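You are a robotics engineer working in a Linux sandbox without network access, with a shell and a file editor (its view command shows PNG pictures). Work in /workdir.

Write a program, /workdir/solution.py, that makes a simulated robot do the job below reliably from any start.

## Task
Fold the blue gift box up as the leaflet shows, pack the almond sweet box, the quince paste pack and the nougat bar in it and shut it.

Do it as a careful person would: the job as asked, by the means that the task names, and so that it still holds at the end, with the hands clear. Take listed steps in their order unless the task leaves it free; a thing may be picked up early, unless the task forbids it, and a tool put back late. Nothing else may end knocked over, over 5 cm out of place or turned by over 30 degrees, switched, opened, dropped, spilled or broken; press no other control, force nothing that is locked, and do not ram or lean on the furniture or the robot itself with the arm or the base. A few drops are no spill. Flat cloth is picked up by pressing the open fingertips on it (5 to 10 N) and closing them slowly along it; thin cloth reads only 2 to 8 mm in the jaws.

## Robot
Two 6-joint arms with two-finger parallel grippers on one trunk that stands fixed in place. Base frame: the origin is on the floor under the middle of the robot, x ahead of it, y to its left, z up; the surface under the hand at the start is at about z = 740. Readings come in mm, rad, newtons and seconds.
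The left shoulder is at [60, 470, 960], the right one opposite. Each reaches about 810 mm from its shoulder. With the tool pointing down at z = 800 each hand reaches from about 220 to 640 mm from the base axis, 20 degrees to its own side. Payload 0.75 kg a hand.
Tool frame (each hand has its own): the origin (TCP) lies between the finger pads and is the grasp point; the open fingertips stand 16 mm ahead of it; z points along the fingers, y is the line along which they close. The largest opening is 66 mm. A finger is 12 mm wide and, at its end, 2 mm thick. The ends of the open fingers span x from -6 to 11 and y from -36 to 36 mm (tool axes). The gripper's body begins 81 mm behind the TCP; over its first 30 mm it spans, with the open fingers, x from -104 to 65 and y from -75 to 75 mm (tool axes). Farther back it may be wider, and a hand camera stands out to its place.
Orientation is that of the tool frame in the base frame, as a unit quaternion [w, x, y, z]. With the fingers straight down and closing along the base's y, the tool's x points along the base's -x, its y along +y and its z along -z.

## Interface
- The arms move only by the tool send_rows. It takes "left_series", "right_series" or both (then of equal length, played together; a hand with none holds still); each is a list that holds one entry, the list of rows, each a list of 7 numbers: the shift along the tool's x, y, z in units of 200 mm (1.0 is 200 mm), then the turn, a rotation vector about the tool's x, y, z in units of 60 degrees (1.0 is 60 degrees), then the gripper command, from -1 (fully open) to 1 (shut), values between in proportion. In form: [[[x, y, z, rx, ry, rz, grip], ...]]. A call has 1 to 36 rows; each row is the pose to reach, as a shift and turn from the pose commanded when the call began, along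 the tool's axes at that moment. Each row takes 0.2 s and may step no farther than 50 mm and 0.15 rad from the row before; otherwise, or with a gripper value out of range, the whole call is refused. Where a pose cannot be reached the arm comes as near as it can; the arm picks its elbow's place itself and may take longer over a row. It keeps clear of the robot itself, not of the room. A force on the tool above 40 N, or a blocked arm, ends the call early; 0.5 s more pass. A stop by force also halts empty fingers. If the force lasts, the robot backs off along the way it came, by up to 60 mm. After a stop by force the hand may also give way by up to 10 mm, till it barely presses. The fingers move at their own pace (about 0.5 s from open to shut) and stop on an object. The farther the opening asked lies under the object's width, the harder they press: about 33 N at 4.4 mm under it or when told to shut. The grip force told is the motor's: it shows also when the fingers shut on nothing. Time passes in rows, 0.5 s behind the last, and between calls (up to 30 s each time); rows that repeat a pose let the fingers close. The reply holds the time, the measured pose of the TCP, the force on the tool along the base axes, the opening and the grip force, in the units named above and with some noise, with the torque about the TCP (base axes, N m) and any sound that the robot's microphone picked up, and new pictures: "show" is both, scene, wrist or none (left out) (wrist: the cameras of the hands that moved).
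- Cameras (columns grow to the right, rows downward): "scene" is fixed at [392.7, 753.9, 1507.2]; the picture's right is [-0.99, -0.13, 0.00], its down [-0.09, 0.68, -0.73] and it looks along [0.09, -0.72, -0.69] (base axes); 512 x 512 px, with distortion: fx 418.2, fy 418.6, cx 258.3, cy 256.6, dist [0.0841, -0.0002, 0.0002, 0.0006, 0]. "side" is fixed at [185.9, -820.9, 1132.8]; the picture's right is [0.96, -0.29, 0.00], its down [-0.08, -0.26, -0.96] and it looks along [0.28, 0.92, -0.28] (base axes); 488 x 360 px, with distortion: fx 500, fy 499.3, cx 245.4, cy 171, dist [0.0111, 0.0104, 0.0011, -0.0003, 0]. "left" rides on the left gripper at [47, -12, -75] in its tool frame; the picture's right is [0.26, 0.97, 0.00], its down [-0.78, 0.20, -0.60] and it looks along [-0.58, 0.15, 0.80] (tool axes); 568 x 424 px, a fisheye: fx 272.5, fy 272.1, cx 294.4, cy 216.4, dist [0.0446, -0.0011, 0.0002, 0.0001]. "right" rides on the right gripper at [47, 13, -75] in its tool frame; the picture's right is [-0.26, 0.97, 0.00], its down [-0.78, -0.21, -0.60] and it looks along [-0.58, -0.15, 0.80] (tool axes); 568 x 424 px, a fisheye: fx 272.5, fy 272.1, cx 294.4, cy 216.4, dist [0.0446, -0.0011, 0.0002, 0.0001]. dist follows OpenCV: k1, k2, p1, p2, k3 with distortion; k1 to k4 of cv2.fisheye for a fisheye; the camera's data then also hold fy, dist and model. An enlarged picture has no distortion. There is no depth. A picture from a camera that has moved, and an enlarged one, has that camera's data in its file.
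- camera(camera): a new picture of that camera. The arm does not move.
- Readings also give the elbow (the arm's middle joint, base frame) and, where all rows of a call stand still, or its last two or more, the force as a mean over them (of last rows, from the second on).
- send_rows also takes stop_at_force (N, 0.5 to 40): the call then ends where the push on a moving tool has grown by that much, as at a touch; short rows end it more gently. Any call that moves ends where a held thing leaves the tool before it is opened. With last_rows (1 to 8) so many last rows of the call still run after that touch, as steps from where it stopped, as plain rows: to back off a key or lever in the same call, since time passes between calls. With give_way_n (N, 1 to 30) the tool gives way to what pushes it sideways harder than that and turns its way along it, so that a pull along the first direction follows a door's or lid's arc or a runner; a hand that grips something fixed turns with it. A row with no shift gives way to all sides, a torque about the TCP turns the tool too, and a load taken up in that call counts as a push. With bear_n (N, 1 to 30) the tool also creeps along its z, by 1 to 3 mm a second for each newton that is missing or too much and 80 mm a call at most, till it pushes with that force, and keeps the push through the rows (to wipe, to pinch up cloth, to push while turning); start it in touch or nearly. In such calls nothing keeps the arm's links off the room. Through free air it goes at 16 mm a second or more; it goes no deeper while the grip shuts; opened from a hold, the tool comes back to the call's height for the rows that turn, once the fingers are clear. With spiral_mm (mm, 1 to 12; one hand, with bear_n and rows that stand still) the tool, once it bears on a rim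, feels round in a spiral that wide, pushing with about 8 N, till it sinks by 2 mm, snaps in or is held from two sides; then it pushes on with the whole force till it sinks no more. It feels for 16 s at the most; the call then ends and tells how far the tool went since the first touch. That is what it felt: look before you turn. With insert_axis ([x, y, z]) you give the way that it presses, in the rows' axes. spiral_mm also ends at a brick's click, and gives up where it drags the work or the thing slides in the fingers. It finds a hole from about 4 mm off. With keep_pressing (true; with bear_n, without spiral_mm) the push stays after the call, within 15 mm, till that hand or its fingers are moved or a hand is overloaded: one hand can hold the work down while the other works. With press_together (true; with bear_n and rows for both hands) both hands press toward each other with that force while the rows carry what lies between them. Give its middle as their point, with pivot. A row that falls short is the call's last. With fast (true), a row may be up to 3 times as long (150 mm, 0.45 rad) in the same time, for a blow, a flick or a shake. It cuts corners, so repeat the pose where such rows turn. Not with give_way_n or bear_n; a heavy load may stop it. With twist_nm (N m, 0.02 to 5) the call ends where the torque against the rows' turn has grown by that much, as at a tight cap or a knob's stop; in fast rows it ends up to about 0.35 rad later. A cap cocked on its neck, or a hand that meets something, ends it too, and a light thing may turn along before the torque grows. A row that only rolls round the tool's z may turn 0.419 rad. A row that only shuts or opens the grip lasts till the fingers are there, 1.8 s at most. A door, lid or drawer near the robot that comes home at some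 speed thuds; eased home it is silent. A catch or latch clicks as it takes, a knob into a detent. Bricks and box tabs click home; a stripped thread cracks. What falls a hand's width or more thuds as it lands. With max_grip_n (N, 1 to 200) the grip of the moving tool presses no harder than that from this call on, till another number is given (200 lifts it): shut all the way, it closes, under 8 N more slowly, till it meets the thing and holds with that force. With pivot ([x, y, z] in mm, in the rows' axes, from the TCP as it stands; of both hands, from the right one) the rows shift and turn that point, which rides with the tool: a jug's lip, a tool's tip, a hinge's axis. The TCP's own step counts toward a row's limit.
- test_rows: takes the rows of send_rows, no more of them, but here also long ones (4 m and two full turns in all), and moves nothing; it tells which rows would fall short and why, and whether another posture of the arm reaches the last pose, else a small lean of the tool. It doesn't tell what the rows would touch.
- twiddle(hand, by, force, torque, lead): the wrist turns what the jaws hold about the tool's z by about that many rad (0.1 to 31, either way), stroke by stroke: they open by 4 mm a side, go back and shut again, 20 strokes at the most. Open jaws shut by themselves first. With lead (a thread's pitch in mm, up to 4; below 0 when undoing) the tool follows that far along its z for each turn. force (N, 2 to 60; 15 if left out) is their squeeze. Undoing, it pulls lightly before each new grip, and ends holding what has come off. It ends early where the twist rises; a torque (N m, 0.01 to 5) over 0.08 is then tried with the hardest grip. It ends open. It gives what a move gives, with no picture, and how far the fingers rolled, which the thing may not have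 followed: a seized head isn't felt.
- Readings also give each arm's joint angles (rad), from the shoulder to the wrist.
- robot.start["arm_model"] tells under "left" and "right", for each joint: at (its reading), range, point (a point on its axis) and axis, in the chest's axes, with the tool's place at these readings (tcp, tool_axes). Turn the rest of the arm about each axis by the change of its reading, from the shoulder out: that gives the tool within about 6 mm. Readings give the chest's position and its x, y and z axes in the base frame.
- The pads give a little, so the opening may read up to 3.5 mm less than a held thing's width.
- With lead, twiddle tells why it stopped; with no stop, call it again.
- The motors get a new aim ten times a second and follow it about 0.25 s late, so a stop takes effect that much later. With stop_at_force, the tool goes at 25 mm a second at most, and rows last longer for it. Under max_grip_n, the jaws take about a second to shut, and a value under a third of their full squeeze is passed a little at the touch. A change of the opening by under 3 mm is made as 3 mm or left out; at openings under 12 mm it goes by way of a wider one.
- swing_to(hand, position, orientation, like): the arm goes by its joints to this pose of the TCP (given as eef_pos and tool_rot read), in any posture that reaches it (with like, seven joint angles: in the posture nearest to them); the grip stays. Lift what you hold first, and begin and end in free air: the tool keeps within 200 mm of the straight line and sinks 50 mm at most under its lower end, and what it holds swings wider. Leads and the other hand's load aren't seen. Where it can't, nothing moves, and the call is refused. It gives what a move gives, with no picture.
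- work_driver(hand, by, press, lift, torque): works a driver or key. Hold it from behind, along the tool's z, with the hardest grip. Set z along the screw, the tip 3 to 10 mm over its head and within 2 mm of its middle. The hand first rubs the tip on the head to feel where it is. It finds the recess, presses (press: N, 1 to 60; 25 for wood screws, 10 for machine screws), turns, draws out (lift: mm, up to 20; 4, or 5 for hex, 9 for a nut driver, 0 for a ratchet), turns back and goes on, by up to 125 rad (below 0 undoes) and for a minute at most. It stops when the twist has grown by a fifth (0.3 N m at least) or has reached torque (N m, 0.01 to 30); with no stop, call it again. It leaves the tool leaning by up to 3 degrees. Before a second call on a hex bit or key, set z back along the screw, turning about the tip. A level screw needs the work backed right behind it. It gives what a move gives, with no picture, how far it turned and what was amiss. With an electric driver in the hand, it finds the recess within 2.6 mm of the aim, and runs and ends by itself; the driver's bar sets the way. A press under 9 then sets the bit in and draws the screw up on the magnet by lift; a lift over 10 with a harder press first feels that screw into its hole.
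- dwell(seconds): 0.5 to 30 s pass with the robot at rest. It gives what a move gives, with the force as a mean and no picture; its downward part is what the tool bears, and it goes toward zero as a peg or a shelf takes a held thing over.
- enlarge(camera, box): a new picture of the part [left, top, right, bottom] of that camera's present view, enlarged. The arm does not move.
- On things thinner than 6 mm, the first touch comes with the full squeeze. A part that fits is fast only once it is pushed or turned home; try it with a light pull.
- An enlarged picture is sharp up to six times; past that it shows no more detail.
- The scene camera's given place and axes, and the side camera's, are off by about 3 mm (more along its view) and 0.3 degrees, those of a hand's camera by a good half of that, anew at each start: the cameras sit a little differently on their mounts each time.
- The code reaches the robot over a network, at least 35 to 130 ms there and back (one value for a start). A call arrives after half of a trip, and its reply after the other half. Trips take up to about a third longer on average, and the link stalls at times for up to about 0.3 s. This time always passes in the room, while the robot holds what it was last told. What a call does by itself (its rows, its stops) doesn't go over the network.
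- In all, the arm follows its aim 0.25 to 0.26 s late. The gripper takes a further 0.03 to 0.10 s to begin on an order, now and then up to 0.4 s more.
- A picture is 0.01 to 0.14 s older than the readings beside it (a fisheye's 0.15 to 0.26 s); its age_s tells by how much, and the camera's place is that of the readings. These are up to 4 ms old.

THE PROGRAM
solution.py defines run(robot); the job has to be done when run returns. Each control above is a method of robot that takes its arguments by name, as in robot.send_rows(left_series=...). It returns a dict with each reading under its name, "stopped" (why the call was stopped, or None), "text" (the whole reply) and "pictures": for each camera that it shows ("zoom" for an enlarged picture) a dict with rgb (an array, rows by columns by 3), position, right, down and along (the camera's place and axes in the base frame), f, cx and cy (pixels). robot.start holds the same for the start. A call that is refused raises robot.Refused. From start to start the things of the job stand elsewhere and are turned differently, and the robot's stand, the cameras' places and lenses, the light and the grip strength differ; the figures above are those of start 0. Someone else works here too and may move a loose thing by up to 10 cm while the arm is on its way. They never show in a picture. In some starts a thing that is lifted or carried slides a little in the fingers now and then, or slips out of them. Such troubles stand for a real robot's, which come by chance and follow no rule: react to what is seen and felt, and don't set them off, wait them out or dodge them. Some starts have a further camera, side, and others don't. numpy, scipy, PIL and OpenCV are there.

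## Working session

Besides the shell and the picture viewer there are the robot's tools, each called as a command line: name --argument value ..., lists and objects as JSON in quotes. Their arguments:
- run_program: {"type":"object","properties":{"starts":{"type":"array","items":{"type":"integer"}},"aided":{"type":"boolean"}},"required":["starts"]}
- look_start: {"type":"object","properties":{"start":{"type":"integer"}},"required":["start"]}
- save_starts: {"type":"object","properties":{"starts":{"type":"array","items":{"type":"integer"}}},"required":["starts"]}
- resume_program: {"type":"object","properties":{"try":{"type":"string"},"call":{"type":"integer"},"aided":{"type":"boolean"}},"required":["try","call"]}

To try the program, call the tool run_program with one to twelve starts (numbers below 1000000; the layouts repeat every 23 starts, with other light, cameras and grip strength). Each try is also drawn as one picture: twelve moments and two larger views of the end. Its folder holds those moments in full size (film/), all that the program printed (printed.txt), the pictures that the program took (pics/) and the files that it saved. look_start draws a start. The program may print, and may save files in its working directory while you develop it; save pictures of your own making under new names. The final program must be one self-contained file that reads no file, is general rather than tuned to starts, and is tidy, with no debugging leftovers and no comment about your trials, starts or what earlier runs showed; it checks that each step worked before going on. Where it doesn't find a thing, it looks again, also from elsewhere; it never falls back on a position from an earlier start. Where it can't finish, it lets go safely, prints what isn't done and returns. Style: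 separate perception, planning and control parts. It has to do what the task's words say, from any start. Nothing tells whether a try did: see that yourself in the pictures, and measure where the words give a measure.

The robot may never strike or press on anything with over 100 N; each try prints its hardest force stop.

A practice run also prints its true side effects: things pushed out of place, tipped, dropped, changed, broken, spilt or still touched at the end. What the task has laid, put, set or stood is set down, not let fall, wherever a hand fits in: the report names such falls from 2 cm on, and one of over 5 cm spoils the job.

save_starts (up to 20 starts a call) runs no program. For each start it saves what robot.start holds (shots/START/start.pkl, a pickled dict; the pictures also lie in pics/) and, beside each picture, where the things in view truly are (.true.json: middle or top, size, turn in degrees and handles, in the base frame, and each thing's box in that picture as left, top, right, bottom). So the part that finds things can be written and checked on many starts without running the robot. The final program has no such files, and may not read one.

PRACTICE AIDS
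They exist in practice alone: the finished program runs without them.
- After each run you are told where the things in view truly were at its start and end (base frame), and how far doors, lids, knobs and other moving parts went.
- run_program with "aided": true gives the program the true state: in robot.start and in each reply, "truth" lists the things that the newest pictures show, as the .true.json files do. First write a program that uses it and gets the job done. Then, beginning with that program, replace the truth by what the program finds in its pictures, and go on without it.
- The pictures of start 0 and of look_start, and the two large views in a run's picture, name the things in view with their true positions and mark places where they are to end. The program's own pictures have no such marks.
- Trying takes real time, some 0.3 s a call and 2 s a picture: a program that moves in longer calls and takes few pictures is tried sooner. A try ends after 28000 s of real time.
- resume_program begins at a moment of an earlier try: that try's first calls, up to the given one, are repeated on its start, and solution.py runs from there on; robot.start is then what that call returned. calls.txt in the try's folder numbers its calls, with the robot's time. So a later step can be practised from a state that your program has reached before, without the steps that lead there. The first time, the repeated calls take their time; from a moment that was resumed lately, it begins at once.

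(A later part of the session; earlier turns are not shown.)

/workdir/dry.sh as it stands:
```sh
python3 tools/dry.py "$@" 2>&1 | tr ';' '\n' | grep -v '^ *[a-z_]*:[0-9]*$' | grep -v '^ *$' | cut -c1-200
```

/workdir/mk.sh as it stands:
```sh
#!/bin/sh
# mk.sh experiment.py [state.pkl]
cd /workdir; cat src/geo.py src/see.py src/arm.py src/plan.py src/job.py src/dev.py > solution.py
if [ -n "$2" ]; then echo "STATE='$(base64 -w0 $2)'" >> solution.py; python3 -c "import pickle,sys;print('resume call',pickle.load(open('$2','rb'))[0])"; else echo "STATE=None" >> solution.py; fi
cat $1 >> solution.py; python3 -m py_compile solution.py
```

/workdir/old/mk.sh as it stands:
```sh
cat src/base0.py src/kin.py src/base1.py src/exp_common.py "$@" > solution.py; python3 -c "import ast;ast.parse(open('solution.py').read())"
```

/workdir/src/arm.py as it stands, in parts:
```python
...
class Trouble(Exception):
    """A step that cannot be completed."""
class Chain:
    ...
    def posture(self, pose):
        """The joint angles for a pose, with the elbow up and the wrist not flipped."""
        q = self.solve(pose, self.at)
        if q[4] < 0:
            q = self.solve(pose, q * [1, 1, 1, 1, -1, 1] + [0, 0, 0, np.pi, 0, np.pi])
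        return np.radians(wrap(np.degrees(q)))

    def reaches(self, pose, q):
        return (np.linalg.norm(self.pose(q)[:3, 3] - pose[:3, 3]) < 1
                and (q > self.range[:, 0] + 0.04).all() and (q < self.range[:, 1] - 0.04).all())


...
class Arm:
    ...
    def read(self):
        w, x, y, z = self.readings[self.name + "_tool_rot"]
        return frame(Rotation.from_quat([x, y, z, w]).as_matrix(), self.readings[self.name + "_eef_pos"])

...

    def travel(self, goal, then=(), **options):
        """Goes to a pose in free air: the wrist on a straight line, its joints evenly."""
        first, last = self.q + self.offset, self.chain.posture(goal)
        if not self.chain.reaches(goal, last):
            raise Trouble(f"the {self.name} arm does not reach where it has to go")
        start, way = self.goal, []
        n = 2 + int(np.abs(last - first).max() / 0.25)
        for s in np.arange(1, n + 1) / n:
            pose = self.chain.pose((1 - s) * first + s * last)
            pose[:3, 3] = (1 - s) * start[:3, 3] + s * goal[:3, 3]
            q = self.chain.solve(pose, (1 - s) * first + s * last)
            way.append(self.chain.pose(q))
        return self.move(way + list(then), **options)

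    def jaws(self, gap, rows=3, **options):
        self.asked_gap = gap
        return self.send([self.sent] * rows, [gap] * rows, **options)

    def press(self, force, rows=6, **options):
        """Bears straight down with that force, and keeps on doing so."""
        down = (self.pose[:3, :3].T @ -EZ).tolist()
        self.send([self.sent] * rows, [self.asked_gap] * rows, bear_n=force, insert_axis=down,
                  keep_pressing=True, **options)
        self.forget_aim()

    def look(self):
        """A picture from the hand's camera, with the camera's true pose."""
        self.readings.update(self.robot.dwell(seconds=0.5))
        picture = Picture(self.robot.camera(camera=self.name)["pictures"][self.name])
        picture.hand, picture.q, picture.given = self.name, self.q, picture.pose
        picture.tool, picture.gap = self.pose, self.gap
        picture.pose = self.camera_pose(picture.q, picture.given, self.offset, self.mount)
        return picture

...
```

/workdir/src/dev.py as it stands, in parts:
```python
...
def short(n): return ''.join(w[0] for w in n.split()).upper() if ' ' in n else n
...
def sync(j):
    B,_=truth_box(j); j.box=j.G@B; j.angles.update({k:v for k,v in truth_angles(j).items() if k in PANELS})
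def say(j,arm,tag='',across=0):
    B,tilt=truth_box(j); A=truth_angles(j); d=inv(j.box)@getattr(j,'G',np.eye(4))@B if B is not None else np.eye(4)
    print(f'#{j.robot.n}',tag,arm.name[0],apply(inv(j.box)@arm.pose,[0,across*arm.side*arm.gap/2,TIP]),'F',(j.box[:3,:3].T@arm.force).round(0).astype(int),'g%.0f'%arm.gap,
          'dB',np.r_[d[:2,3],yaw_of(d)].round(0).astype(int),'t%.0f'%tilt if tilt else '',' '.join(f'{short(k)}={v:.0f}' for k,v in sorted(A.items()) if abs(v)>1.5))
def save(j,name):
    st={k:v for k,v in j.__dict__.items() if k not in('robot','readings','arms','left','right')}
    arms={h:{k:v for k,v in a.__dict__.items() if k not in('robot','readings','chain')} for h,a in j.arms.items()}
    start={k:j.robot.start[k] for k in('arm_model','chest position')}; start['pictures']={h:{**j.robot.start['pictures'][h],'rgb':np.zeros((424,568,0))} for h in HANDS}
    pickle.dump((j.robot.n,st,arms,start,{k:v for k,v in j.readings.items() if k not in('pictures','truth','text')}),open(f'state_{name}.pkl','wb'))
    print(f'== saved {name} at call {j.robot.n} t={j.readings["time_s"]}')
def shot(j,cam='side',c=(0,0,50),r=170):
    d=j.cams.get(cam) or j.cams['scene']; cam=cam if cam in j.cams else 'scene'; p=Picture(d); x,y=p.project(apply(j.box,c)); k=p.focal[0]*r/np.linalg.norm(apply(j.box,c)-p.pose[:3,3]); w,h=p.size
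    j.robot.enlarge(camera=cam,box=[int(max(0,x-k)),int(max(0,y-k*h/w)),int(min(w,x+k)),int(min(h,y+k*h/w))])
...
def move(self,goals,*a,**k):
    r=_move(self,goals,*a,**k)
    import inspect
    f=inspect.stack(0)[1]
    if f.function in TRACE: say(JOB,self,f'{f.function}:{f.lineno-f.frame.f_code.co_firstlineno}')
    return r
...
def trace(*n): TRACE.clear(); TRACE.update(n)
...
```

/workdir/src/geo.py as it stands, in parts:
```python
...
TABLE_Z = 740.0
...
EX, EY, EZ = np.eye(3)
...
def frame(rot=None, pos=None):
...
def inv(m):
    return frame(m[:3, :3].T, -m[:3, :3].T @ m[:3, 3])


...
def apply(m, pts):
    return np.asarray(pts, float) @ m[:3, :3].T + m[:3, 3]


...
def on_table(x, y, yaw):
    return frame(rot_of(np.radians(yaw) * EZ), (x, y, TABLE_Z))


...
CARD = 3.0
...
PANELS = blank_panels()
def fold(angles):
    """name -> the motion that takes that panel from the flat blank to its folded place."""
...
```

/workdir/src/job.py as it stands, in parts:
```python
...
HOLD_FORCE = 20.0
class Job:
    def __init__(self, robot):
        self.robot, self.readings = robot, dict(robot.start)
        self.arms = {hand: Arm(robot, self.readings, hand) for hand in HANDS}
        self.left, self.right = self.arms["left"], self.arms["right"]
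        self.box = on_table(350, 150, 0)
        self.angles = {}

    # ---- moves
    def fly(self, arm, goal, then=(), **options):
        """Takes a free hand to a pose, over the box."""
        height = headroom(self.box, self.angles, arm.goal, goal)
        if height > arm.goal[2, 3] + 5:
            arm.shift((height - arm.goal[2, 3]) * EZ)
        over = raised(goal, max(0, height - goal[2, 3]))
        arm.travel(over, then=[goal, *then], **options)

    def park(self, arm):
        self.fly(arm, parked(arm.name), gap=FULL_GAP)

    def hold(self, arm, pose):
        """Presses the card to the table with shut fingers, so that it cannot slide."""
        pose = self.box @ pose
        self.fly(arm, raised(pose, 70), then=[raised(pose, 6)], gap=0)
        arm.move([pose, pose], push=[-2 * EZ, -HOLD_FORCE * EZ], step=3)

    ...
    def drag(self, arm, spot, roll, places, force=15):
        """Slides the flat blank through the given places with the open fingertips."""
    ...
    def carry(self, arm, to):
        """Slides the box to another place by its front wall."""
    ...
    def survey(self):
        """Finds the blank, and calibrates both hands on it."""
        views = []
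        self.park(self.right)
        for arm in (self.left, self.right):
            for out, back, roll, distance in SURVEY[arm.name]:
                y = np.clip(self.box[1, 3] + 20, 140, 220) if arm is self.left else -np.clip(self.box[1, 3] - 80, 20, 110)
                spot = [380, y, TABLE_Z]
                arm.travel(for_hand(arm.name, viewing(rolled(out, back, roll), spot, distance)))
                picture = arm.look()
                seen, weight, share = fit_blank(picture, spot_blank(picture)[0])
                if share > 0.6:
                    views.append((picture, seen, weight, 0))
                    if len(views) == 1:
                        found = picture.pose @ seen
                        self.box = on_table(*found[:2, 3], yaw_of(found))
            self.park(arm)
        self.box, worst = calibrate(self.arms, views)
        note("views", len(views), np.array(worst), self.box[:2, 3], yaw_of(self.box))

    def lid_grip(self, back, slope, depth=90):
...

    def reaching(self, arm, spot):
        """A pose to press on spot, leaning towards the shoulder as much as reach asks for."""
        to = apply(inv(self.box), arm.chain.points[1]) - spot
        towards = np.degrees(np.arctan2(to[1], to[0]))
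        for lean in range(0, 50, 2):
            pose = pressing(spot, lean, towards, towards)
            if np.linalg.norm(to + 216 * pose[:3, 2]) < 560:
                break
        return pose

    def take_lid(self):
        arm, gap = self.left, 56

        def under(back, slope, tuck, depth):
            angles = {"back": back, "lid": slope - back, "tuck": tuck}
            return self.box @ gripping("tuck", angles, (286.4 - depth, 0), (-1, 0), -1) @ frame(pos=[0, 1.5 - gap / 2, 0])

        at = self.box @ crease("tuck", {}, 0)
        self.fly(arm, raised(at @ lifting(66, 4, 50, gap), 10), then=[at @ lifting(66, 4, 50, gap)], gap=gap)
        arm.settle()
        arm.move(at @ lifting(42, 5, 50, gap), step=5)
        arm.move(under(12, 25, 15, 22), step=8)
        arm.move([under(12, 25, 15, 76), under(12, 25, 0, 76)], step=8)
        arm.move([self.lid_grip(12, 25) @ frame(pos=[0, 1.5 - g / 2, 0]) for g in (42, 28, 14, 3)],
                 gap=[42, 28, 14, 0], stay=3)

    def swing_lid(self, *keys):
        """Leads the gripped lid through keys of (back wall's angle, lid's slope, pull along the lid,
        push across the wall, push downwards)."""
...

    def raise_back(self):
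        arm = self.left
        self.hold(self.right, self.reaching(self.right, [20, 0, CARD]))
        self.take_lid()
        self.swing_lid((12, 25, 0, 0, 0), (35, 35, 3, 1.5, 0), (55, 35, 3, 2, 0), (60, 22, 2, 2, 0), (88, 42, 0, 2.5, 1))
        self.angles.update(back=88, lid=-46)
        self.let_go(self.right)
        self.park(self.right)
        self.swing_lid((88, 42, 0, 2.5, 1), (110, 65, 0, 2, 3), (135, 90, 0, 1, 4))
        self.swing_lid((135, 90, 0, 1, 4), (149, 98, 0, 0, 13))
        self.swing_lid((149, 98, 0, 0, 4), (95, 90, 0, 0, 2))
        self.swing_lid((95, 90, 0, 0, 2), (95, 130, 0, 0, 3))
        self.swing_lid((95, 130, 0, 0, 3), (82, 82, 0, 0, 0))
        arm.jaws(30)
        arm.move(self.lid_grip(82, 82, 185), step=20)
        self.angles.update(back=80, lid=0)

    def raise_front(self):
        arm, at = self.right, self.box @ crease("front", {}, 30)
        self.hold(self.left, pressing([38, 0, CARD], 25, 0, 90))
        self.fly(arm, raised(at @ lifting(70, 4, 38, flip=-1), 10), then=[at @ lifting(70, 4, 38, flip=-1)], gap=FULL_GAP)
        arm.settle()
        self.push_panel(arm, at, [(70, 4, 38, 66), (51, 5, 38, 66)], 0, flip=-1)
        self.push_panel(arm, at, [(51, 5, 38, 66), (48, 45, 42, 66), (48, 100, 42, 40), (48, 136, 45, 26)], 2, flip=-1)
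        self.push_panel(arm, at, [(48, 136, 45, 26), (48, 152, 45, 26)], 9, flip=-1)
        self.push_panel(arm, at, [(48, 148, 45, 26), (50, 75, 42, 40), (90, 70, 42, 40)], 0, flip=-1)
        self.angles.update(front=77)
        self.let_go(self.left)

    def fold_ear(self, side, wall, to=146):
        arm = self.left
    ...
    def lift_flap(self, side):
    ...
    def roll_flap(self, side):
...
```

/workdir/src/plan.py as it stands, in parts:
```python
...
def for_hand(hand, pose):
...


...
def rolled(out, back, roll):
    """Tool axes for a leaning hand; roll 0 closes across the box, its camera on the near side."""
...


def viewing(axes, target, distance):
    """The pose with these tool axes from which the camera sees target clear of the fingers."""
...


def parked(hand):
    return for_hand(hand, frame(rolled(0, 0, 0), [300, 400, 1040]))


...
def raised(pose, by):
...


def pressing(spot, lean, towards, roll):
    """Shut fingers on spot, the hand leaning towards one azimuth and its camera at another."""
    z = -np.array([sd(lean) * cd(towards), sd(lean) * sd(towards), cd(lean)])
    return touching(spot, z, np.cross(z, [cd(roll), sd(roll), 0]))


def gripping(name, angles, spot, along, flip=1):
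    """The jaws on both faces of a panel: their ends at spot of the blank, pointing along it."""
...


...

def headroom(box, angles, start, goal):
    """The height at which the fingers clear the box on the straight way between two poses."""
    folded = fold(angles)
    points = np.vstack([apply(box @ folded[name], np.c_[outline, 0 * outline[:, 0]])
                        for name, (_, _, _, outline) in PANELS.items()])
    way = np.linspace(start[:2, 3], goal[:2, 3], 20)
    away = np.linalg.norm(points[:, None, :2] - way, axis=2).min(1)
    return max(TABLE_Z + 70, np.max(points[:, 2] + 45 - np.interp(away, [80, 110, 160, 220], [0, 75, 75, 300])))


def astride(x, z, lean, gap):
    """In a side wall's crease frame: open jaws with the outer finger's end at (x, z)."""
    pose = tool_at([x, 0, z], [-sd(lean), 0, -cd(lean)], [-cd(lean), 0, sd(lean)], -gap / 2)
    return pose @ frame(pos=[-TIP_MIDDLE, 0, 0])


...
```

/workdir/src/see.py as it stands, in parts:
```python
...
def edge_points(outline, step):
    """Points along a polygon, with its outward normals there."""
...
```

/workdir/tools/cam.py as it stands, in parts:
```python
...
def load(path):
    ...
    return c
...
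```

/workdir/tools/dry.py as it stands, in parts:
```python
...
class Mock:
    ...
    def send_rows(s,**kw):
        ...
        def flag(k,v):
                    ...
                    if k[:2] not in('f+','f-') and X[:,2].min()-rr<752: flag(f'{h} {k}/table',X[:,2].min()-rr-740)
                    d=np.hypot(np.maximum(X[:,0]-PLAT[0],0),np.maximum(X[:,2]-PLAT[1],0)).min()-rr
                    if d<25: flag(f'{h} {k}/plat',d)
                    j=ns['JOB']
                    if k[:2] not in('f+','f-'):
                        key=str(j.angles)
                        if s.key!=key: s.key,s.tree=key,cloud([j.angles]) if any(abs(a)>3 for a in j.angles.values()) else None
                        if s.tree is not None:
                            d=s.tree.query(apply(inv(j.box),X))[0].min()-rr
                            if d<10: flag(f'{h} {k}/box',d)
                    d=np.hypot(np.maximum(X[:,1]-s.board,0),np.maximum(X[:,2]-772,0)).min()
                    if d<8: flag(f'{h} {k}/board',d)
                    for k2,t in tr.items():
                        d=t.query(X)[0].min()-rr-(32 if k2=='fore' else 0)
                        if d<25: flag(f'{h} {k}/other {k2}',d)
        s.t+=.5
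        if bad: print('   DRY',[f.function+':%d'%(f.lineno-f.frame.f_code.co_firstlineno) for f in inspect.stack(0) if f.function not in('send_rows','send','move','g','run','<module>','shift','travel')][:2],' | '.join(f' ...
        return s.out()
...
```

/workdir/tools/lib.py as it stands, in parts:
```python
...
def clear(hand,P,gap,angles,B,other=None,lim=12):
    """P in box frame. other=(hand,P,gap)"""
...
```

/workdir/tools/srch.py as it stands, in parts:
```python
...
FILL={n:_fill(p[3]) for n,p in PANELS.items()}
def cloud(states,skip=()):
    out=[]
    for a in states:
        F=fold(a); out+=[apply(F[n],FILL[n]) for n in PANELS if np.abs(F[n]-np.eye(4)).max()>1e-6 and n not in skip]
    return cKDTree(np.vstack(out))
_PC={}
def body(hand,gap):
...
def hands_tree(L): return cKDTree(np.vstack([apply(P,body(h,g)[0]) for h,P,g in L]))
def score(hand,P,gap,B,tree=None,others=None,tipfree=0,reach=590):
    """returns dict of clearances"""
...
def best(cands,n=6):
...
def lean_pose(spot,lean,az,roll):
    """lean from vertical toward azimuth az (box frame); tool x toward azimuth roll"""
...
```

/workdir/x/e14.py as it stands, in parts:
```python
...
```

```bash
cd /workdir && cat src/see.py; ls x runs view | head -120
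```

```text
# ---------------------------------------------------------------- perception: the flat blank
def blueness(rgb):
    return rgb[..., 2].astype(np.float32) - rgb[..., 0]


def finger_corners(gap, side):
    """Corners of one finger in the tool frame."""
    return np.array([(sx * x + (2.6 if z > 0 else 0), side * (gap / 2 + y), z) for sx in (1, -1)
                     for x, thick, z in ((6, 2, 16), (23, 24, -35), (27, 25, -48), (27, 25, -72))
                     for y in (0, thick)], float)


def fill_hull(mask, picture, corners, value=1):
    """Paints the outline of a convex body."""
    steps = np.linspace(0, 1, 6)[:, None, None, None]
    pts = (corners[:, None] * steps + corners[None] * (1 - steps)).reshape(-1, 3)
    px = np.clip(picture.project(pts), -2000, 2000)
    cv2.fillConvexPoly(mask, cv2.convexHull(px.round().astype(np.int32)), value)


def finger_mask(picture):
    """1 where the camera's own fingers may be."""
    mask = np.zeros(picture.rgb.shape[:2], np.uint8)
    for side in (1, -1):
        fill_hull(mask, picture, apply(picture.tool, finger_corners(picture.gap, side)))
    return cv2.dilate(mask, np.ones((21, 21), np.uint8)).astype(np.float32)


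def draw_blank(pose, scale, size):
    """The blank from above, in a square picture that has x along its columns."""
    image = np.zeros((size, size), np.uint8)
    for _, _, _, outline in PANELS.values():
        pts = (outline @ pose[:2, :2].T + pose[:2, 3]) / scale + size // 2
        cv2.fillPoly(image, [(16 * pts).round().astype(np.int32)], 1, shift=4)
    return image


def edge_points(outline, step):
    """Points along a polygon, with its outward normals there."""
    after = np.roll(outline, -1, axis=0)
    sign = np.sign(np.sum(outline[:, 0] * after[:, 1] - outline[:, 1] * after[:, 0]))
    for a, b in zip(outline, after):
        length = np.linalg.norm(b - a)
        n = max(1, int(length / step))
        for s in (np.arange(n) + 0.5) / n if length > 5 else ():
            yield a + s * (b - a), sign * np.array([b[1] - a[1], a[0] - b[0]]) / length


def blank_edges():
    """Points on the cut edges of the flat blank's upper face, and the normals there."""
    image = draw_blank(np.eye(4), 0.5, 1200)
    points, normals = [], []
    for _, _, _, outline in PANELS.values():
        for p, n in edge_points(outline, 4):
            x, y = (2 * (p + np.outer((1, 2, 3.5), n)) + 600).round().astype(int).T
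            on_tab = abs(p[1]) > 219 and 16 < abs(p[0]) < 43
            if not on_tab and not image[y, x].any():
                points.append([*p, CARD])
                normals.append([*n, 0])
    for su in (1, -1):
        for sv in (1, -1):
            for u in np.linspace(20, 39.4, 6):
                points += [[su * u, sv * 79.7, CARD], [su * u, sv * 84.3, CARD]]
                normals += [[0, sv, 0], [0, -sv, 0]]
    return np.array(points), np.array(normals, float)


BLANK_POINTS, BLANK_NORMALS = blank_edges()


def spot_blank(picture):
    """Roughly where the flat blank lies, and how much of it shows there (0 to 1)."""
    scale, half, corner = 5.0, 62, np.array([-150.0, -550.0])
    x, y = np.meshgrid(corner[0] + scale * np.arange(230), corner[1] + scale * np.arange(290))
    px = picture.project(np.stack([x, y, np.full_like(x, TABLE_Z)], -1))
    seen = picture.holds(px) & (picture.sample(finger_mask(picture), px) < 0.5)
    blue = picture.sample(blueness(picture.rgb), px)
    evidence = (np.clip((blue - 10) / 25, -1, 1) * seen).astype(np.float32)
    best = (-1, None)
    for yaw in range(-180, 180, 3):
        shape = draw_blank(on_table(0, 0, yaw), scale, 2 * half + 1)
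        template = 2.0 * shape - cv2.dilate(shape, np.ones((9, 9), np.uint8))
        _, score, _, at = cv2.minMaxLoc(cv2.matchTemplate(evidence, template.astype(np.float32), cv2.TM_CCORR))
        if score / np.abs(template).sum() > best[0]:
            best = (score / np.abs(template).sum(), on_table(*(corner + scale * (np.array(at) + half)), yaw))
    return best[1], best[0]


def twist(x):
    """A small motion: three shifts (mm) and three turns (hundredths of a radian)."""
    return frame(rot_of(x[3:] / 100), x[:3])


def blue_borders(picture, blue, hidden, px, normals, reach):
    """How far along each normal the nearest end of blue lies, and whether there is one."""
    t = np.arange(-reach - 3, reach + 3.01, 0.5)
    lines = px[:, None] + t[:, None] * normals[:, None]
    value = np.clip(picture.sample(blue, lines), 0, None)
    hid = picture.sample(hidden, lines) > 0.01
    over = value[:, 6:] - value[:, :-6] / 2
    ends = (value[:, :-12] > 25) & (over[:, :-6] >= 0) & (over[:, 1:-5] < 0) & ~hid[:, 12:] & ~hid[:, :-12]
    i, k = np.arange(len(px)), np.argmin(np.where(ends, np.abs(t[6:-6]), np.inf), axis=1)
    part = over[i, k] / np.maximum(over[i, k] - over[i, k + 1], 1e-6)
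    return t[6:-6][k] + 0.5 * np.clip(part, 0, 1), ends[i, k] & picture.holds(px, 6)


def fit_blank(picture, guess):
    """The blank's pose as the camera sees it, that pose's weight, and the share of edges that fit."""
    blue, hidden, seen = blueness(picture.rgb), finger_mask(picture), inv(picture.pose) @ guess
    for reach in (30, 24, 18, 12, 8, 5, 3, 3, 2):
        px = picture.pixels(apply(seen, BLANK_POINTS))
        along = picture.pixels(apply(seen, BLANK_POINTS + 0.5 * np.cross(EZ, BLANK_NORMALS))) - px
        normals = along[:, ::-1] * [-1, 1] / np.linalg.norm(along, axis=1)[:, None]
        away, found = blue_borders(picture, blue, hidden, px, normals, reach)
        if found.sum() < 40:
            return seen, np.zeros((6, 6)), 0.0
        points, target, n = BLANK_POINTS[found], (px + away[:, None] * normals)[found], normals[found]

        def misfit(x):
            return ((picture.pixels(apply(twist(x) @ seen, points)) - target) * n).sum(1)

        for _ in range(4):
            r = misfit(np.zeros(6))
            jac = np.stack([(misfit(0.01 * e) - r) / 0.01 for e in np.eye(6)], 1)
            w = (1 + (r / max(0.5, reach / 4)) ** 2) ** -2
            weight = jac.T @ (jac * w[:, None])
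            seen = twist(-np.linalg.solve(weight + 0.05 * reach * np.eye(6), jac.T @ (w * r))) @ seen
    showing = picture.holds(px, 6) & (picture.sample(hidden, px[None])[0] < 0.01)
    return seen, weight, (np.abs(r) < 1).sum() / max(showing.sum(), 120)


def finger_tips(hand):
    """The corners of the open fingers that stand out in that hand's picture (tool frame)."""
    return np.array([[8.1, 33 * SIDE[hand], 15.3], [8.9, -33 * SIDE[hand], 13.7]])


def find_tips(pictures):
    """The pixels of finger_tips in pictures taken by one open hand."""
    image = np.median([p.rgb.max(-1) for p in pictures], axis=0).astype(np.uint8)
    first, r, out = pictures[0], 24, []
    for tip in finger_tips(first.hand):
        x, y = first.project(apply(first.tool, tip)).round().astype(int)
        patch = cv2.resize(image[y - r:y + r + 1, x - r:x + r + 1], None, fx=4, fy=4, interpolation=cv2.INTER_CUBIC)
        dark = cv2.threshold(patch, 0, 1, cv2.THRESH_BINARY_INV + cv2.THRESH_OTSU)[1]
        _, labels, stats, _ = cv2.connectedComponentsWithStats(
            cv2.morphologyEx(dark, cv2.MORPH_OPEN, np.ones((5, 5), np.uint8)))
        rows, cols = np.nonzero(labels == 1 + np.argmax(stats[1:, 4]))
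        ahead = -0.6 * np.sign(tip[1]) * cols - rows
        end = ahead > ahead.max() - 3
        out.append(np.array([cols[end].mean(), rows[end].mean()]) / 4 - 0.375 + [x - r, y - r])
    return np.array(out)


def calibrate(arms, views):
    """Fits the arms' joint offsets and camera mounts to views of the blank.

    A view is (picture, the blank as seen, weight, the number of the blank's place).
    Returns the blank's last place and the worst disagreement among the views (mm).
    """
    spread = np.r_[np.radians([1, 0.5, 0.5, 2.5, 2.5, 3]), 1.2, 1.2, 1.2, 0.3, 0.3, 0.3]
    places = {view[3]: view[0].pose @ view[1] for view in views}
    order = sorted(places)
    roots = [np.linalg.cholesky(np.linalg.inv(4 * np.linalg.inv(view[2]) + 0.02 * np.eye(6))).T for view in views]
    taken = {hand: [view[0] for view in views if view[0].hand == hand] for hand in HANDS}
    tips = {hand: find_tips(pictures) for hand, pictures in taken.items() if pictures}

    def errors(x):
        own = dict(zip(HANDS, x[:24].reshape(2, 12) * spread))
        for picture, seen, _, place in views:
            p = own[picture.hand]
            camera = arms[picture.hand].camera_pose(picture.q, picture.given, p[:6], twist(p[6:]))
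            e = inv(camera) @ on_table(*x[24:].reshape(-1, 3)[order.index(place)]) @ inv(seen)
            yield np.r_[e[:3, 3], 100 * vec_of(e[:3, :3])]

    def misfit(x):
        out = [x[:24]] + [root @ e for root, e in zip(roots, errors(x))]
        for hand, p in zip(HANDS, x[:24].reshape(2, 12) * spread):
            if hand in tips:
                px = taken[hand][0].pixels(apply(inv(arms[hand].camera @ twist(p[6:])), finger_tips(hand)))
                out.append((px - tips[hand]).ravel() / 0.6)
        return np.concatenate(out)

    start = np.concatenate([np.zeros(24)] + [[*places[k][:2, 3], yaw_of(places[k])] for k in order])
    x = least_squares(misfit, start, loss="cauchy", f_scale=3.0, max_nfev=20).x
    for hand, p in zip(HANDS, x[:24].reshape(2, 12) * spread):
        arms[hand].recalibrate(p[:6], twist(p[6:]))
    return on_table(*x[-3:]), [np.linalg.norm(root @ e) for root, e in zip(roots, errors(x))]
runs:
003_start0
004_start0
005_start0
006_start0
007_start0
008_start0
009_start0
010_start0
011_start0
012_start0
013_start0
014_start0
014_start18
015_start0
015_start18
016_start0
016_start7
017_start0
018_start0
019_start0
020_start0
021_start0
022_start0
023_start0
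024_start0
025_start0
026_start0
027_start0
028_start0
029_start0
030_start0
031_start0
032_start0
033_start0
034_start0

view:
a.png
b.png
calib0.pkl
fit_015_start0_left_0.png
fit_015_start0_left_9.png
fit_015_start0_right_0.png
fit_015_start0_right_9.png
fit_015_start18_left_0.png
fit_015_start18_left_9.png
fit_015_start18_right_0.png
fit_015_start18_right_9.png
rect_raw.png

x:
e1.py
e10.py
e11.py
e12.py
e13.py
e14.py
e2.py
e3.py
e4.py
e5.py
e6.py
e7.py
e8.py
e9.py
lib1.py
```

View /workdir/start0/pics/000_scene.png

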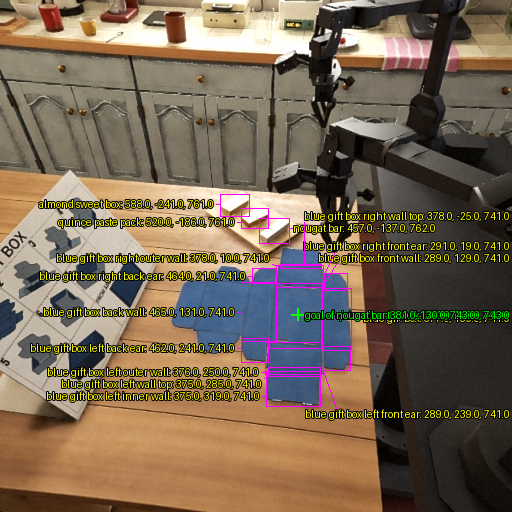

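```bash
cd /workdir && sh mk.sh x/e14.py runs/033_start0/state_pried.pkl && time BOARD=-20 sh dry.sh
```

```text
resume call 96
   DRY ['fly:6', 'raise_front:3'] right f-/board 7
   DRY ['settle:3', 'raise_front:4'] right f-/board 5
   DRY ['settle:3', 'raise_front:4'] right f-/board 2
   DRY ['push_panel:3', 'raise_front:8'] right f+/other rail 22
front
    DRY ['fly:6', 'hold:3'] right f+/other f- 6 | right f-/other f- 7 | right hous/other rail 3 | right f+/other f+ 9 | right f-/other f+ 10
   DRY ['hold:4', 'raise_back:2'] right rail/box 2 | right cam/box 1 | right hous/other f- 9 | right hous/other rail 3 | right hous/other cam 21
   DRY ['fly:6', 'take_lid:8'] left f-/other hous 14 | left rail/other hous 7
    DRY ['let_go:1', 'raise_back:6'] right rail/box 2 | right cam/box 1 | right wrist/box 1
   DRY ['swing_lid:4', 'raise_back:8'] left rail/box 7
 back
 == saved walls at call 130 t=81.60000000000049
   DRY ['carry:5', 'experiment:6'] left hous/box 2 | left rail/box 3 | left wrist/box 1
carried
 == saved carried at call 137 t=92.2000000000006
Traceback (most recent call last):
  File "solution.py", line 996, in run
    try: experiment(j)
         ~~~~~~~~~~^^^
  File "solution.py", line 1006, in experiment
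    j.hold(R,for_hand('right',pressing([0,-75,CARD],44,-90,-90)))
    ~~~~~~^^^^^^^^^^^^^^^^^^^^^^^^^^^^^^^^^^^^^^^^^^^^^^^^^^^^^^^
  File "solution.py", line 731, in hold
    self.fly(arm, raised(pose, 70), then=[raised(pose, 6)], gap=0)
    ~~~~~~~~^^^^^^^^^^^^^^^^^^^^^^^^^^^^^^^^^^^^^^^^^^^^^^^^^^^^^^
  File "solution.py", line 723, in fly
    arm.travel(over, then=[goal, *then], **options)
    ~~~~~~~~~~^^^^^^^^^^^^^^^^^^^^^^^^^^^^^^^^^^^^^
  File "solution.py", line 560, in travel
    raise Trouble(f"the {self.name} arm does not reach where it has to go")
sol.Trouble: the right arm does not reach where it has to go
time 92.2000000000006
real	0m5.527s
user	0m5.626s
sys	0m0.072s
```

```bash
cd /workdir && cat > /tmp/s1.py <<'E'
exec(open('/workdir/tools/srch.py').read())
base={'front':78,'left inner':18,'right inner':18,'left front ear':-12,'right front ear':-12}
st=[{**base,'back':b,'lid':s-b} for b,s in((12,25),(35,35),(60,25),(75,35),(90,42))]
tree=cloud(st)
for x0,y0 in((380,160),(380,185),(395,130)):
    B=on_table(x0,y0,90); print(x0,y0)
    LG=[('left',gripping("lid", {"back": b, "lid": s - b}, (210, 0), (-1, 0), -1),3) for b,s in((35,35),(60,25),(90,42))]
    oth=hands_tree(LG)
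    best((((u,v,lean,az,roll),score('right',lean_pose([u,v,3],lean,az,roll),0,B,tree,oth,tipfree=8,reach=585)) for u in(0,20,38) for v in(40,72) for lean in(25,32,39,46) for az in(105,120,135,150) for roll in range(-180,180,30)),4)
E
time python3 /tmp/s1.py
```

```text
380 160
13 (20, 72, 39, 150, 0) {'table': 21, 'plat': 34, 'box:wrist': 12, 'other': 117, 'jl': 13, 'j5': 33}
10 (0, 72, 32, 135, -30) {'table': 33, 'plat': 25, 'box:rail': 10, 'other': 119, 'jl': 10, 'j5': 64}
9 (0, 72, 32, 150, 0) {'table': 38, 'plat': 39, 'box:f+': 9, 'other': 118, 'jl': 16, 'j5': 49}
8 (0, 72, 32, 135, 0) {'table': 41, 'plat': 29, 'box:f+': 17, 'other': 118, 'jl': 8, 'j5': 64}
380 185
2 (0, 72, 39, 150, 0) {'table': 21, 'plat': 34, 'box:f+': 2, 'other': 133, 'jl': 11, 'j5': 36}
1 (0, 72, 39, 135, 90) {'table': 31, 'plat': 21, 'box:rail': 0, 'other': 111, 'jl': 5, 'j5': 55}
1 (0, 40, 46, 150, -60) {'table': 4, 'plat': 10, 'box:rail': 0, 'other': 127, 'jl': 11, 'j5': 14}
0 (0, 40, 39, 150, -60) {'table': 21, 'plat': 15, 'box:rail': 0, 'other': 115, 'jl': 4, 'j5': 41}
395 130
17 (0, 72, 25, 150, 0) {'table': 56, 'plat': 60, 'box:f+': 17, 'other': 104, 'jl': 18, 'j5': 65}
16 (20, 72, 32, 150, 0) {'table': 38, 'plat': 54, 'box:hous': 15, 'other': 102, 'jl': 18, 'j5': 47}
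15 (0, 72, 25, 135, -30) {'table': 53, 'plat': 44, 'box:rail': 17, 'other': 106, 'jl': 15, 'j5': 74}
15 (0, 72, 25, 135, 0) {'table': 54, 'plat': 51, 'box:f+': 23, 'other': 103, 'jl': 14, 'j5': 74}
real	0m39.134s
user	0m39.109s
sys	0m0.111s
```

```bash
cd /workdir && cat > /tmp/s1.py <<'E'
exec(open('/workdir/tools/srch.py').read())
base={'front':78,'left inner':18,'right inner':18,'left front ear':-12,'right front ear':-12}
st=[{**base,'back':b,'lid':s-b} for b,s in((12,25),(35,35),(60,25),(75,35),(90,42))]
tree=cloud(st)
for x0,y0 in((385,105),):
    B=on_table(x0,y0,90); print(x0,y0)
    LG=[('left',gripping("lid", {"back": b, "lid": s - b}, (210, 0), (-1, 0), -1),3) for b,s in((35,35),(60,25),(90,42))]
    oth=hands_tree(LG)
    for v in (10,35,65): best((((u,v,lean,az,roll),score('right',lean_pose([u,v,3],lean,az,roll),0,B,tree,oth,tipfree=8,reach=585)) for u in(10,25,38) for lean in(22,28,34) for az in(120,135,150) for roll in range(-180,180,30)),3)
E
cat > /tmp/s2.py <<'E'
exec(open('/workdir/tools/srch.py').read())
base={'front':80,'back':82,'lid':0,'left inner':18,'right inner':18,'left front ear':-12,'right front ear':-12}
tree=cloud([base])
for x0,y0,yaw in((372,225,170),(372,225,160),(360,225,155)):
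    B=on_table(x0,y0,yaw); print(x0,y0,yaw)
    best((((u,v,lean,az,roll),score('right',lean_pose([u,v,3],lean,az,roll),0,B,tree,None,tipfree=8,reach=588)) for u in(-15,0) for v in (72,) for lean in(32,37,42) for az in(85,100,115) for roll in range(-180,180,15)),3)
E
python3 /tmp/s1.py & python3 /tmp/s2.py > /tmp/o2; wait; cat /tmp/o2
```

```text
385 105
19 (10, 10, 34, 135, 0) {'table': 37, 'plat': 84, 'box:rail': 18, 'other': 82, 'jl': 19, 'j5': 43}
18 (10, 10, 28, 150, 0) {'table': 49, 'plat': 105, 'box:rail': 21, 'other': 79, 'jl': 18, 'j5': 57}
17 (25, 10, 34, 150, 0) {'table': 33, 'plat': 97, 'box:hous': 16, 'other': 75, 'jl': 18, 'j5': 39}
23 (10, 35, 28, 150, 0) {'table': 49, 'plat': 84, 'box:f+': 22, 'other': 84, 'jl': 23, 'j5': 51}
21 (10, 35, 28, 135, 0) {'table': 48, 'plat': 75, 'box:hous': 22, 'other': 81, 'jl': 20, 'j5': 60}
17 (25, 35, 34, 150, 0) {'table': 33, 'plat': 80, 'box:hous': 16, 'other': 82, 'jl': 23, 'j5': 34}
23 (10, 65, 28, 150, 0) {'table': 49, 'plat': 54, 'box:f+': 22, 'other': 98, 'jl': 29, 'j5': 46}
22 (10, 65, 22, 150, 0) {'table': 63, 'plat': 59, 'box:hous': 27, 'other': 86, 'jl': 21, 'j5': 69}
21 (25, 65, 34, 135, 150) {'table': 51, 'plat': 44, 'box:cam': 21, 'other': 54, 'jl': 23, 'j5': 47}
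372 225 170
14 (-15, 72, 42, 85, 45) {'table': 27, 'plat': 102, 'box:rail': 16, 'jl': 13, 'j5': 28}
14 (0, 72, 37, 85, -45) {'table': 29, 'plat': 95, 'box:rail': 13, 'jl': 13, 'j5': 39}
13 (0, 72, 37, 85, -150) {'table': 28, 'plat': 49, 'box:rail': 15, 'jl': 13, 'j5': 40}
372 225 160
17 (-15, 72, 42, 85, 45) {'table': 27, 'plat': 87, 'box:rail': 16, 'jl': 18, 'j5': 17}
16 (0, 72, 37, 85, -150) {'table': 28, 'plat': 24, 'box:rail': 15, 'jl': 16, 'j5': 33}
16 (-15, 72, 37, 85, 0) {'table': 28, 'plat': 89, 'box:rail': 15, 'jl': 15, 'j5': 34}
360 225 155
18 (-15, 72, 37, 85, -45) {'table': 29, 'plat': 71, 'box:rail': 18, 'jl': 18, 'j5': 32}
18 (-15, 72, 37, 85, 30) {'table': 32, 'plat': 77, 'box:rail': 20, 'jl': 18, 'j5': 33}
18 (0, 72, 37, 100, -45) {'table': 29, 'plat': 71, 'box:rail': 23, 'jl': 17, 'j5': 34}
```

```bash
cd /workdir && python3 - <<'E'
s=open('src/job.py').read()
s=s.replace('''        self.fly(arm, raised(pose, 70), then=[raised(pose, 6)], gap=0)
        arm.move([pose, pose], push=[-2 * EZ, -HOLD_FORCE * EZ], step=3)

    def let_go(self, arm):
        arm.move([arm.goal, raised(arm.goal, 75)])
''','''        self.fly(arm, drawn_back(pose, 110), then=[raised(pose, 6)], gap=0)
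        arm.move([pose, pose], push=[-2 * EZ, -HOLD_FORCE * EZ], step=3)

    def let_go(self, arm, by=90):
        arm.move([arm.goal, raised(arm.goal, 12), drawn_back(raised(arm.goal, 12), by)])
''')
s=s.replace('self.hold(self.right, self.reaching(self.right, [20, 0, CARD]))','self.hold(self.right, pressing([10, 25, CARD], 28, 145, 0))')
a=s.index('    def reaching'); b=s.index('    def take_lid'); s=s[:a]+s[b:]
s=s.replace('''        self.angles.update(front=77)
        self.let_go(self.left)
''','''        self.angles.update(front=77)
        self.park(arm)
        self.let_go(self.left)
''')
open('src/job.py','w').write(s)
s=open('src/plan.py').read()
s=s.replace('''def pressing(''','''def drawn_back(pose, by):
    return pose @ frame(pos=-by * EZ)


def pressing(''')
open('src/plan.py','w').write(s)
E
cat > x/e14.py <<'E'
def experiment(j):
    L,R=j.left,j.right
    trace('swing_lid','fold_ear','lift_flap','through','roll_flap')
    j.drag(L,(176,95),-90,[on_table(380,160,90)]); sync(j)
    j.raise_front(); sync(j); say(j,R,'front')
    j.carry(L,on_table(385,105,90)); sync(j); j.park(L); save(j,'front')
    j.raise_back(); say(j,L,'back'); sync(j); save(j,'walls')
    j.carry(L,on_table(365,225,165)); say(j,L,'carried'); sync(j); j.park(L); shot(j); save(j,'carried')
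    j.hold(R,pressing([-10,72,CARD],38,88,-45))
    j.fold_ear('right','back'); j.fold_ear('right','front'); sync(j); shot(j); save(j,'ears')
    j.lift_flap('right'); save(j,'lifted')
    j.roll_flap('right'); shot(j); save(j,'pinched')
    L.jaws(30); say(j,L,'open'); j.let_go(L); shot(j)
E
sh mk.sh x/e14.py runs/033_start0/state_pried.pkl && BOARD=-20 sh dry.sh
```

```text
resume call 96
   DRY ['fly:6', 'raise_front:3'] right f-/board 7
   DRY ['settle:3', 'raise_front:4'] right f-/board 5
   DRY ['settle:3', 'raise_front:4'] right f-/board 2
   DRY ['push_panel:3', 'raise_front:8'] right f+/other rail 22
front
 == saved front at call 117 t=48.30000000000011
    DRY ['swing_lid:4', 'raise_back:8'] left rail/box 6
    DRY ['swing_lid:4', 'raise_back:11'] left UNREACH q[ 60  70  20 -20 130  50] 0 | left UNREACH q[ 60  70  20 -30 130  50] 0 | left UNREACH q[ 60  80  10 -30 140  40] 0
    DRY ['swing_lid:4', 'raise_back:12'] left UNREACH q[ 60  80  10 -30 140  40] 0 | left rail/box 0 | left UNREACH q[ 60  90  10 -40 150  30] 0 | left hous/box 1 | left UNREACH q[ 60  90  10 -40 150 
    DRY ['jaws:2', 'raise_back:13'] left UNREACH q[ 40 130  10 -40 190   0] 0 | left rail/table -186 | left cam/table -143 | left hous/table -236 | left wrist/table -266
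   DRY ['raise_back:14', 'experiment:6'] left UNREACH q[ 40 130  10 -40 190   0] 0 | left rail/table -192 | left cam/table -156 | left hous/table -238 | left wrist/table -282
   DRY ['raise_back:14', 'experiment:6'] left UNREACH q[ 40 130  10 -10 200  20] 0 | left rail/table -182 | left cam/table -150 | left hous/table -238 | left wrist/table -280
back
 == saved walls at call 137 t=110.50000000000085
   DRY ['fly:4', 'carry:3'] left UNREACH q[ 210  -30   50 -180   70   40] 0 | left UNREACH q[ 210  -30   60 -170   90   40] 0 | left UNREACH q[ 200  -40   70 -170  100   40] 0 | left UNREACH q[ 190  -
Traceback (most recent call last):
  File "solution.py", line 991, in run
    try: experiment(j)
         ~~~~~~~~~~^^^
  File "solution.py", line 1001, in experiment
    j.carry(L,on_table(365,225,165))
  File "solution.py", line 786, in carry
    self.fly(arm, raised(self.box @ hold, 50), then=[self.box @ hold], gap=40)
    ~~~~~~~~^^^^^^^^^^^^^^^^^^^^^^^^^^^^^^^^^^^^^^^^^^^^^^^^^^^^^^^^^^^^^^^^^^
  File "solution.py", line 727, in fly
    arm.travel(over, then=[goal, *then], **options)
    ~~~~~~~~~~^^^^^^^^^^^^^^^^^^^^^^^^^^^^^^^^^^^^^
  File "solution.py", line 560, in travel
    raise Trouble(f"the {self.name} arm does not reach where it has to go")
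sol.Trouble: the left arm does not reach where it has to go
time 114.4000000000009
```

```bash
cd /workdir && python3 - <<'E'
s=open('src/job.py').read()
s=s.replace('''        self.swing_lid((95, 90, 0, 0, 2), (95, 130, 0, 0, 3))
        self.swing_lid((95, 130, 0, 0, 3), (82, 82, 0, 0, 0))
        arm.jaws(30)
        arm.move(self.lid_grip(82, 82, 185), step=20)
        self.angles.update(back=80, lid=0)''','''        self.swing_lid((95, 90, 0, 0, 2), (90, 106, 0, 0, 3))
        self.swing_lid((90, 106, 0, 0, 3), (82, 75, 0, 0, 0))
        arm.jaws(30)
        arm.move(self.lid_grip(82, 75, 185), step=20)
        self.angles.update(back=80, lid=-10)''')
open('src/job.py','w').write(s)
E
sh mk.sh x/e14.py runs/033_start0/state_pried.pkl && BOARD=-20 sh dry.sh; python3 -c "
import pickle,numpy as np
s=pickle.load(open('shots/0/start.pkl','rb'));print(np.degrees(s['arm_model']['left']['range']).round())"
```

```text
resume call 96
   DRY ['fly:6', 'raise_front:3'] right f-/board 7
   DRY ['settle:3', 'raise_front:4'] right f-/board 5
   DRY ['settle:3', 'raise_front:4'] right f-/board 2
   DRY ['push_panel:3', 'raise_front:8'] right f+/other rail 22
front
 == saved front at call 117 t=48.30000000000011
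    DRY ['swing_lid:4', 'raise_back:8'] left rail/box 6
 back
 == saved walls at call 136 t=96.80000000000067
Traceback (most recent call last):
  File "solution.py", line 991, in run
    try: experiment(j)
         ~~~~~~~~~~^^^
  File "solution.py", line 1001, in experiment
    j.carry(L,on_table(365,225,165))
  File "solution.py", line 786, in carry
    self.fly(arm, raised(self.box @ hold, 50), then=[self.box @ hold], gap=40)
    ~~~~~~~~^^^^^^^^^^^^^^^^^^^^^^^^^^^^^^^^^^^^^^^^^^^^^^^^^^^^^^^^^^^^^^^^^^
  File "solution.py", line 727, in fly
    arm.travel(over, then=[goal, *then], **options)
    ~~~~~~~~~~^^^^^^^^^^^^^^^^^^^^^^^^^^^^^^^^^^^^^
  File "solution.py", line 560, in travel
    raise Trouble(f"the {self.name} arm does not reach where it has to go")
sol.Trouble: the left arm does not reach where it has to go
time 97.50000000000067
[[-175.  175.]
 [-104.   70.]
 [   0.    0.]
 [   2.  178.]
 [-175.  175.]
 [-105.  126.]
 [-175.  175.]]
```

```bash
cd /workdir && python3 - <<'E'
s=open('src/arm.py').read()
a=s.index('    def travel'); b=s.index('    def jaws')
s=s[:a]+'''    def route(self, goal):
        """Poses on the way to a goal in free air: the fingers on a straight line, the joints evenly."""
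        first, last = self.q + self.offset, self.chain.posture(goal)
        if not self.chain.reaches(goal, last):
            raise Trouble(f"the {self.name} arm does not reach where it has to go")
        start, way = self.goal, []
        n = 2 + int(max(np.abs(last - first).max() / 0.1, np.linalg.norm(goal[:3, 3] - start[:3, 3]) / 33))
        for s in np.linspace(0, 1, n):
            pose = self.chain.pose((1 - s) * first + s * last)
            pose[:3, 3] = (1 - s) * start[:3, 3] + s * goal[:3, 3]
            way.append(pose)
        return way

'''+s[b:]
a=s.index('    def press('); b=s.index('    def look')
s=s[:a]+s[b:]
open('src/arm.py','w').write(s)

s=open('src/plan.py').read()
a=s.index('def headroom'); b=s.index('def astride')
s=s[:a]+'''# Balls (x, y, z, radius in the tool frame) that cover a hand with its jaws at any opening.
HAND_BALLS = np.array([(2, y, 6, 14) for y in (-30, -10, 10, 30)] + [(0, y, -40, 34) for y in (-34, 0, 34)]
                      + [(0, y, -84, 28) for y in (-58, -20, 20, 58)] + [(46, 0, -84, 28), (-98, 0, -112, 40)]
                      + [(0, 0, z, 40) for z in (-130, -170, -210)], float)


def box_points(box, angles):
    """Points along the edges of all panels."""
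    folded = fold(angles)
    return np.vstack([apply(box @ folded[name], [[*p, 0] for p, _ in edge_points(outline, 16)])
                      for name, (_, _, _, outline) in PANELS.items()])


def headroom(pose, obstacles, margin=18):
    """The least height of the TCP, over that place and with those axes, at which the hand is clear."""
    balls, radii = apply(pose, HAND_BALLS[:, :3]), HAND_BALLS[:, 3:] + margin
    spare = radii ** 2 - ((balls[:, None, :2] - obstacles[:, :2]) ** 2).sum(2)
    tops = np.where(spare > 0, obstacles[:, 2] + np.sqrt(np.abs(spare)), TABLE_Z + radii)
    return pose[2, 3] + (tops - balls[:, 2:]).max()


def arched(way, obstacles):
    """The way, raised where it has to be, so that it rises once and comes down once."""
    need = np.array([max(pose[2, 3], headroom(pose, obstacles)) for pose in way])
    need = np.maximum(need, np.maximum(np.r_[need[1:], 0], np.r_[0, need[:-1]]) - 15)
    heights = np.minimum(np.maximum.accumulate(need), np.maximum.accumulate(need[::-1])[::-1])
    return [raised(pose, height - pose[2, 3]) for pose, height in zip(way, heights)]


'''+s[b:]
open('src/plan.py','w').write(s)

s=open('src/job.py').read()
a=s.index('        height = headroom'); b=s.index('    def park')
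s=s[:a]+'''        way = arched(arm.route(goal), np.vstack([box_points(self.box, self.angles), self.others]))
        arm.move([*way, goal, *then], **options)

'''+s[b:]
s=s.replace('''        self.angles = {}
''','''        self.angles = {}
        self.others = np.array([(x, y, TABLE_Z + 35) for x in range(280, 640, 30) for y in range(-400, 30, 30)])
''')
s=s.replace("arm.travel(for_hand(arm.name, viewing(rolled(out, back, roll), spot, distance)))","self.fly(arm, for_hand(arm.name, viewing(rolled(out, back, roll), spot, distance)))")
s=s.replace('''(60, 22, 2, 2, 0), (88, 42, 0, 2.5, 1))
        self.angles.update(back=88, lid=-46)''','''(60, 22, 2, 2, 0), (88, 42, 0, 2.5, 5),
                       (102, 56, 0, 1.5, 8))
        self.angles.update(back=102, lid=-46)''')
s=s.replace("self.swing_lid((88, 42, 0, 2.5, 1), (110, 65, 0, 2, 3), (135, 90, 0, 1, 4))","self.swing_lid((102, 56, 0, 1.5, 8), (112, 68, 0, 0.5, 8), (135, 90, 0, 0, 6))")
s=s.replace("self.swing_lid((135, 90, 0, 1, 4), (149, 98, 0, 0, 13))","self.swing_lid((135, 90, 0, 0, 6), (149, 98, 0, 0, 13))")
s=s.replace('''        self.let_go(self.right)
        self.park(self.right)
        self.swing_lid((102''','''        self.let_go(self.right)
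        self.park(self.right)
        self.swing_lid((102''')
open('src/job.py','w').write(s)
E
sh mk.sh x/e14.py runs/033_start0/state_pried.pkl && BOARD=-20 sh dry.sh
```

```text
resume call 96
   DRY ['fly:3', 'raise_front:3'] right f-/board 6
   DRY ['settle:3', 'raise_front:4'] right f-/board 6
   DRY ['settle:3', 'raise_front:4'] right f-/board 2
   DRY ['push_panel:3', 'raise_front:8'] right f+/other rail 22
front
 == saved front at call 117 t=49.10000000000012
    DRY ['swing_lid:4', 'raise_back:9'] left rail/box 7
 back
 == saved walls at call 137 t=100.30000000000071
   DRY ['carry:5', 'experiment:7'] left hous/box 1 | left rail/box 2 | left wrist/box 2
carried
 == saved carried at call 144 t=115.10000000000088
   DRY ['fly:3', 'fold_ear:7'] left hous/box 4
   DRY ['fold_ear:8', 'experiment:9'] left hous/box 8
    DRY ['fold_ear:9', 'experiment:9'] left rail/box 3
    DRY ['fold_ear:10', 'experiment:9'] left rail/box 2
 == saved ears at call 156 t=148.80000000000013
 == saved lifted at call 163 t=165.89999999999935
    DRY ['through:2', 'roll_flap:8'] left rail/box 6
    DRY ['through:2', 'roll_flap:9'] left rail/box 1
    DRY ['through:2', 'roll_flap:13'] left rail/box 6
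    DRY ['roll_flap:14', 'experiment:11'] left rail/box 8
 == saved pinched at call 172 t=181.69999999999868
   DRY ['jaws:2', 'experiment:12'] left rail/box 8
open
    DRY ['let_go:1', 'experiment:12'] left rail/box 7
time 184.2999999999986
```

```bash
cd /workdir && python3 - <<'E'
s=open('tools/srch.py').read()
s=s.replace('''    out=[]
    for a in states:
        F=fold(a); out+=[apply(F[n],FILL[n]) for n in PANELS if np.abs(F[n]-np.eye(4)).max()>1e-6 and n not in skip]
''','''    out=[]; global CLOUDN; CLOUDN=[]
    for a in states:
        F=fold(a); N=[n for n in PANELS if np.abs(F[n]-np.eye(4)).max()>1e-6 and n not in skip]
        out+=[apply(F[n],FILL[n]) for n in N]; CLOUDN+=sum([[short(n)]*len(FILL[n]) for n in N],[])
''')
open('tools/srch.py','w').write(s)
s=open('tools/dry.py').read()
s=s.replace('''                            d=s.tree.query(apply(inv(j.box),X))[0].min()-rr
                            if d<10: flag(f'{h} {k}/box',d)''','''                            d,i=s.tree.query(apply(inv(j.box),X)); i=i[d.argmin()]; d=d.min()-rr
                            if d<10: flag(f'{h} {k}/{CLOUDN[i]}',d)''')
open('tools/dry.py','w').write(s)
E
BOARD=-20 sh dry.sh | tail -18
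```

```text
   DRY ['carry:5', 'experiment:7'] left hous/RW 1 | left rail/lid 2 | left wrist/lid 2
carried
 == saved carried at call 144 t=115.10000000000088
   DRY ['fly:3', 'fold_ear:7'] left hous/RW 4
   DRY ['fold_ear:8', 'experiment:9'] left hous/RW 8
    DRY ['fold_ear:9', 'experiment:9'] left rail/RFE 6 | left rail/RW 3
    DRY ['fold_ear:10', 'experiment:9'] left rail/RFE 2
 == saved ears at call 156 t=148.80000000000013
 == saved lifted at call 163 t=165.89999999999935
    DRY ['through:2', 'roll_flap:8'] left rail/RI 6
    DRY ['through:2', 'roll_flap:9'] left rail/RI 1
    DRY ['through:2', 'roll_flap:13'] left rail/RI 6
    DRY ['roll_flap:14', 'experiment:11'] left rail/RI 8
 == saved pinched at call 172 t=181.69999999999868
   DRY ['jaws:2', 'experiment:12'] left rail/RI 8
open
    DRY ['let_go:1', 'experiment:12'] left rail/RI 7
time 184.2999999999986
```

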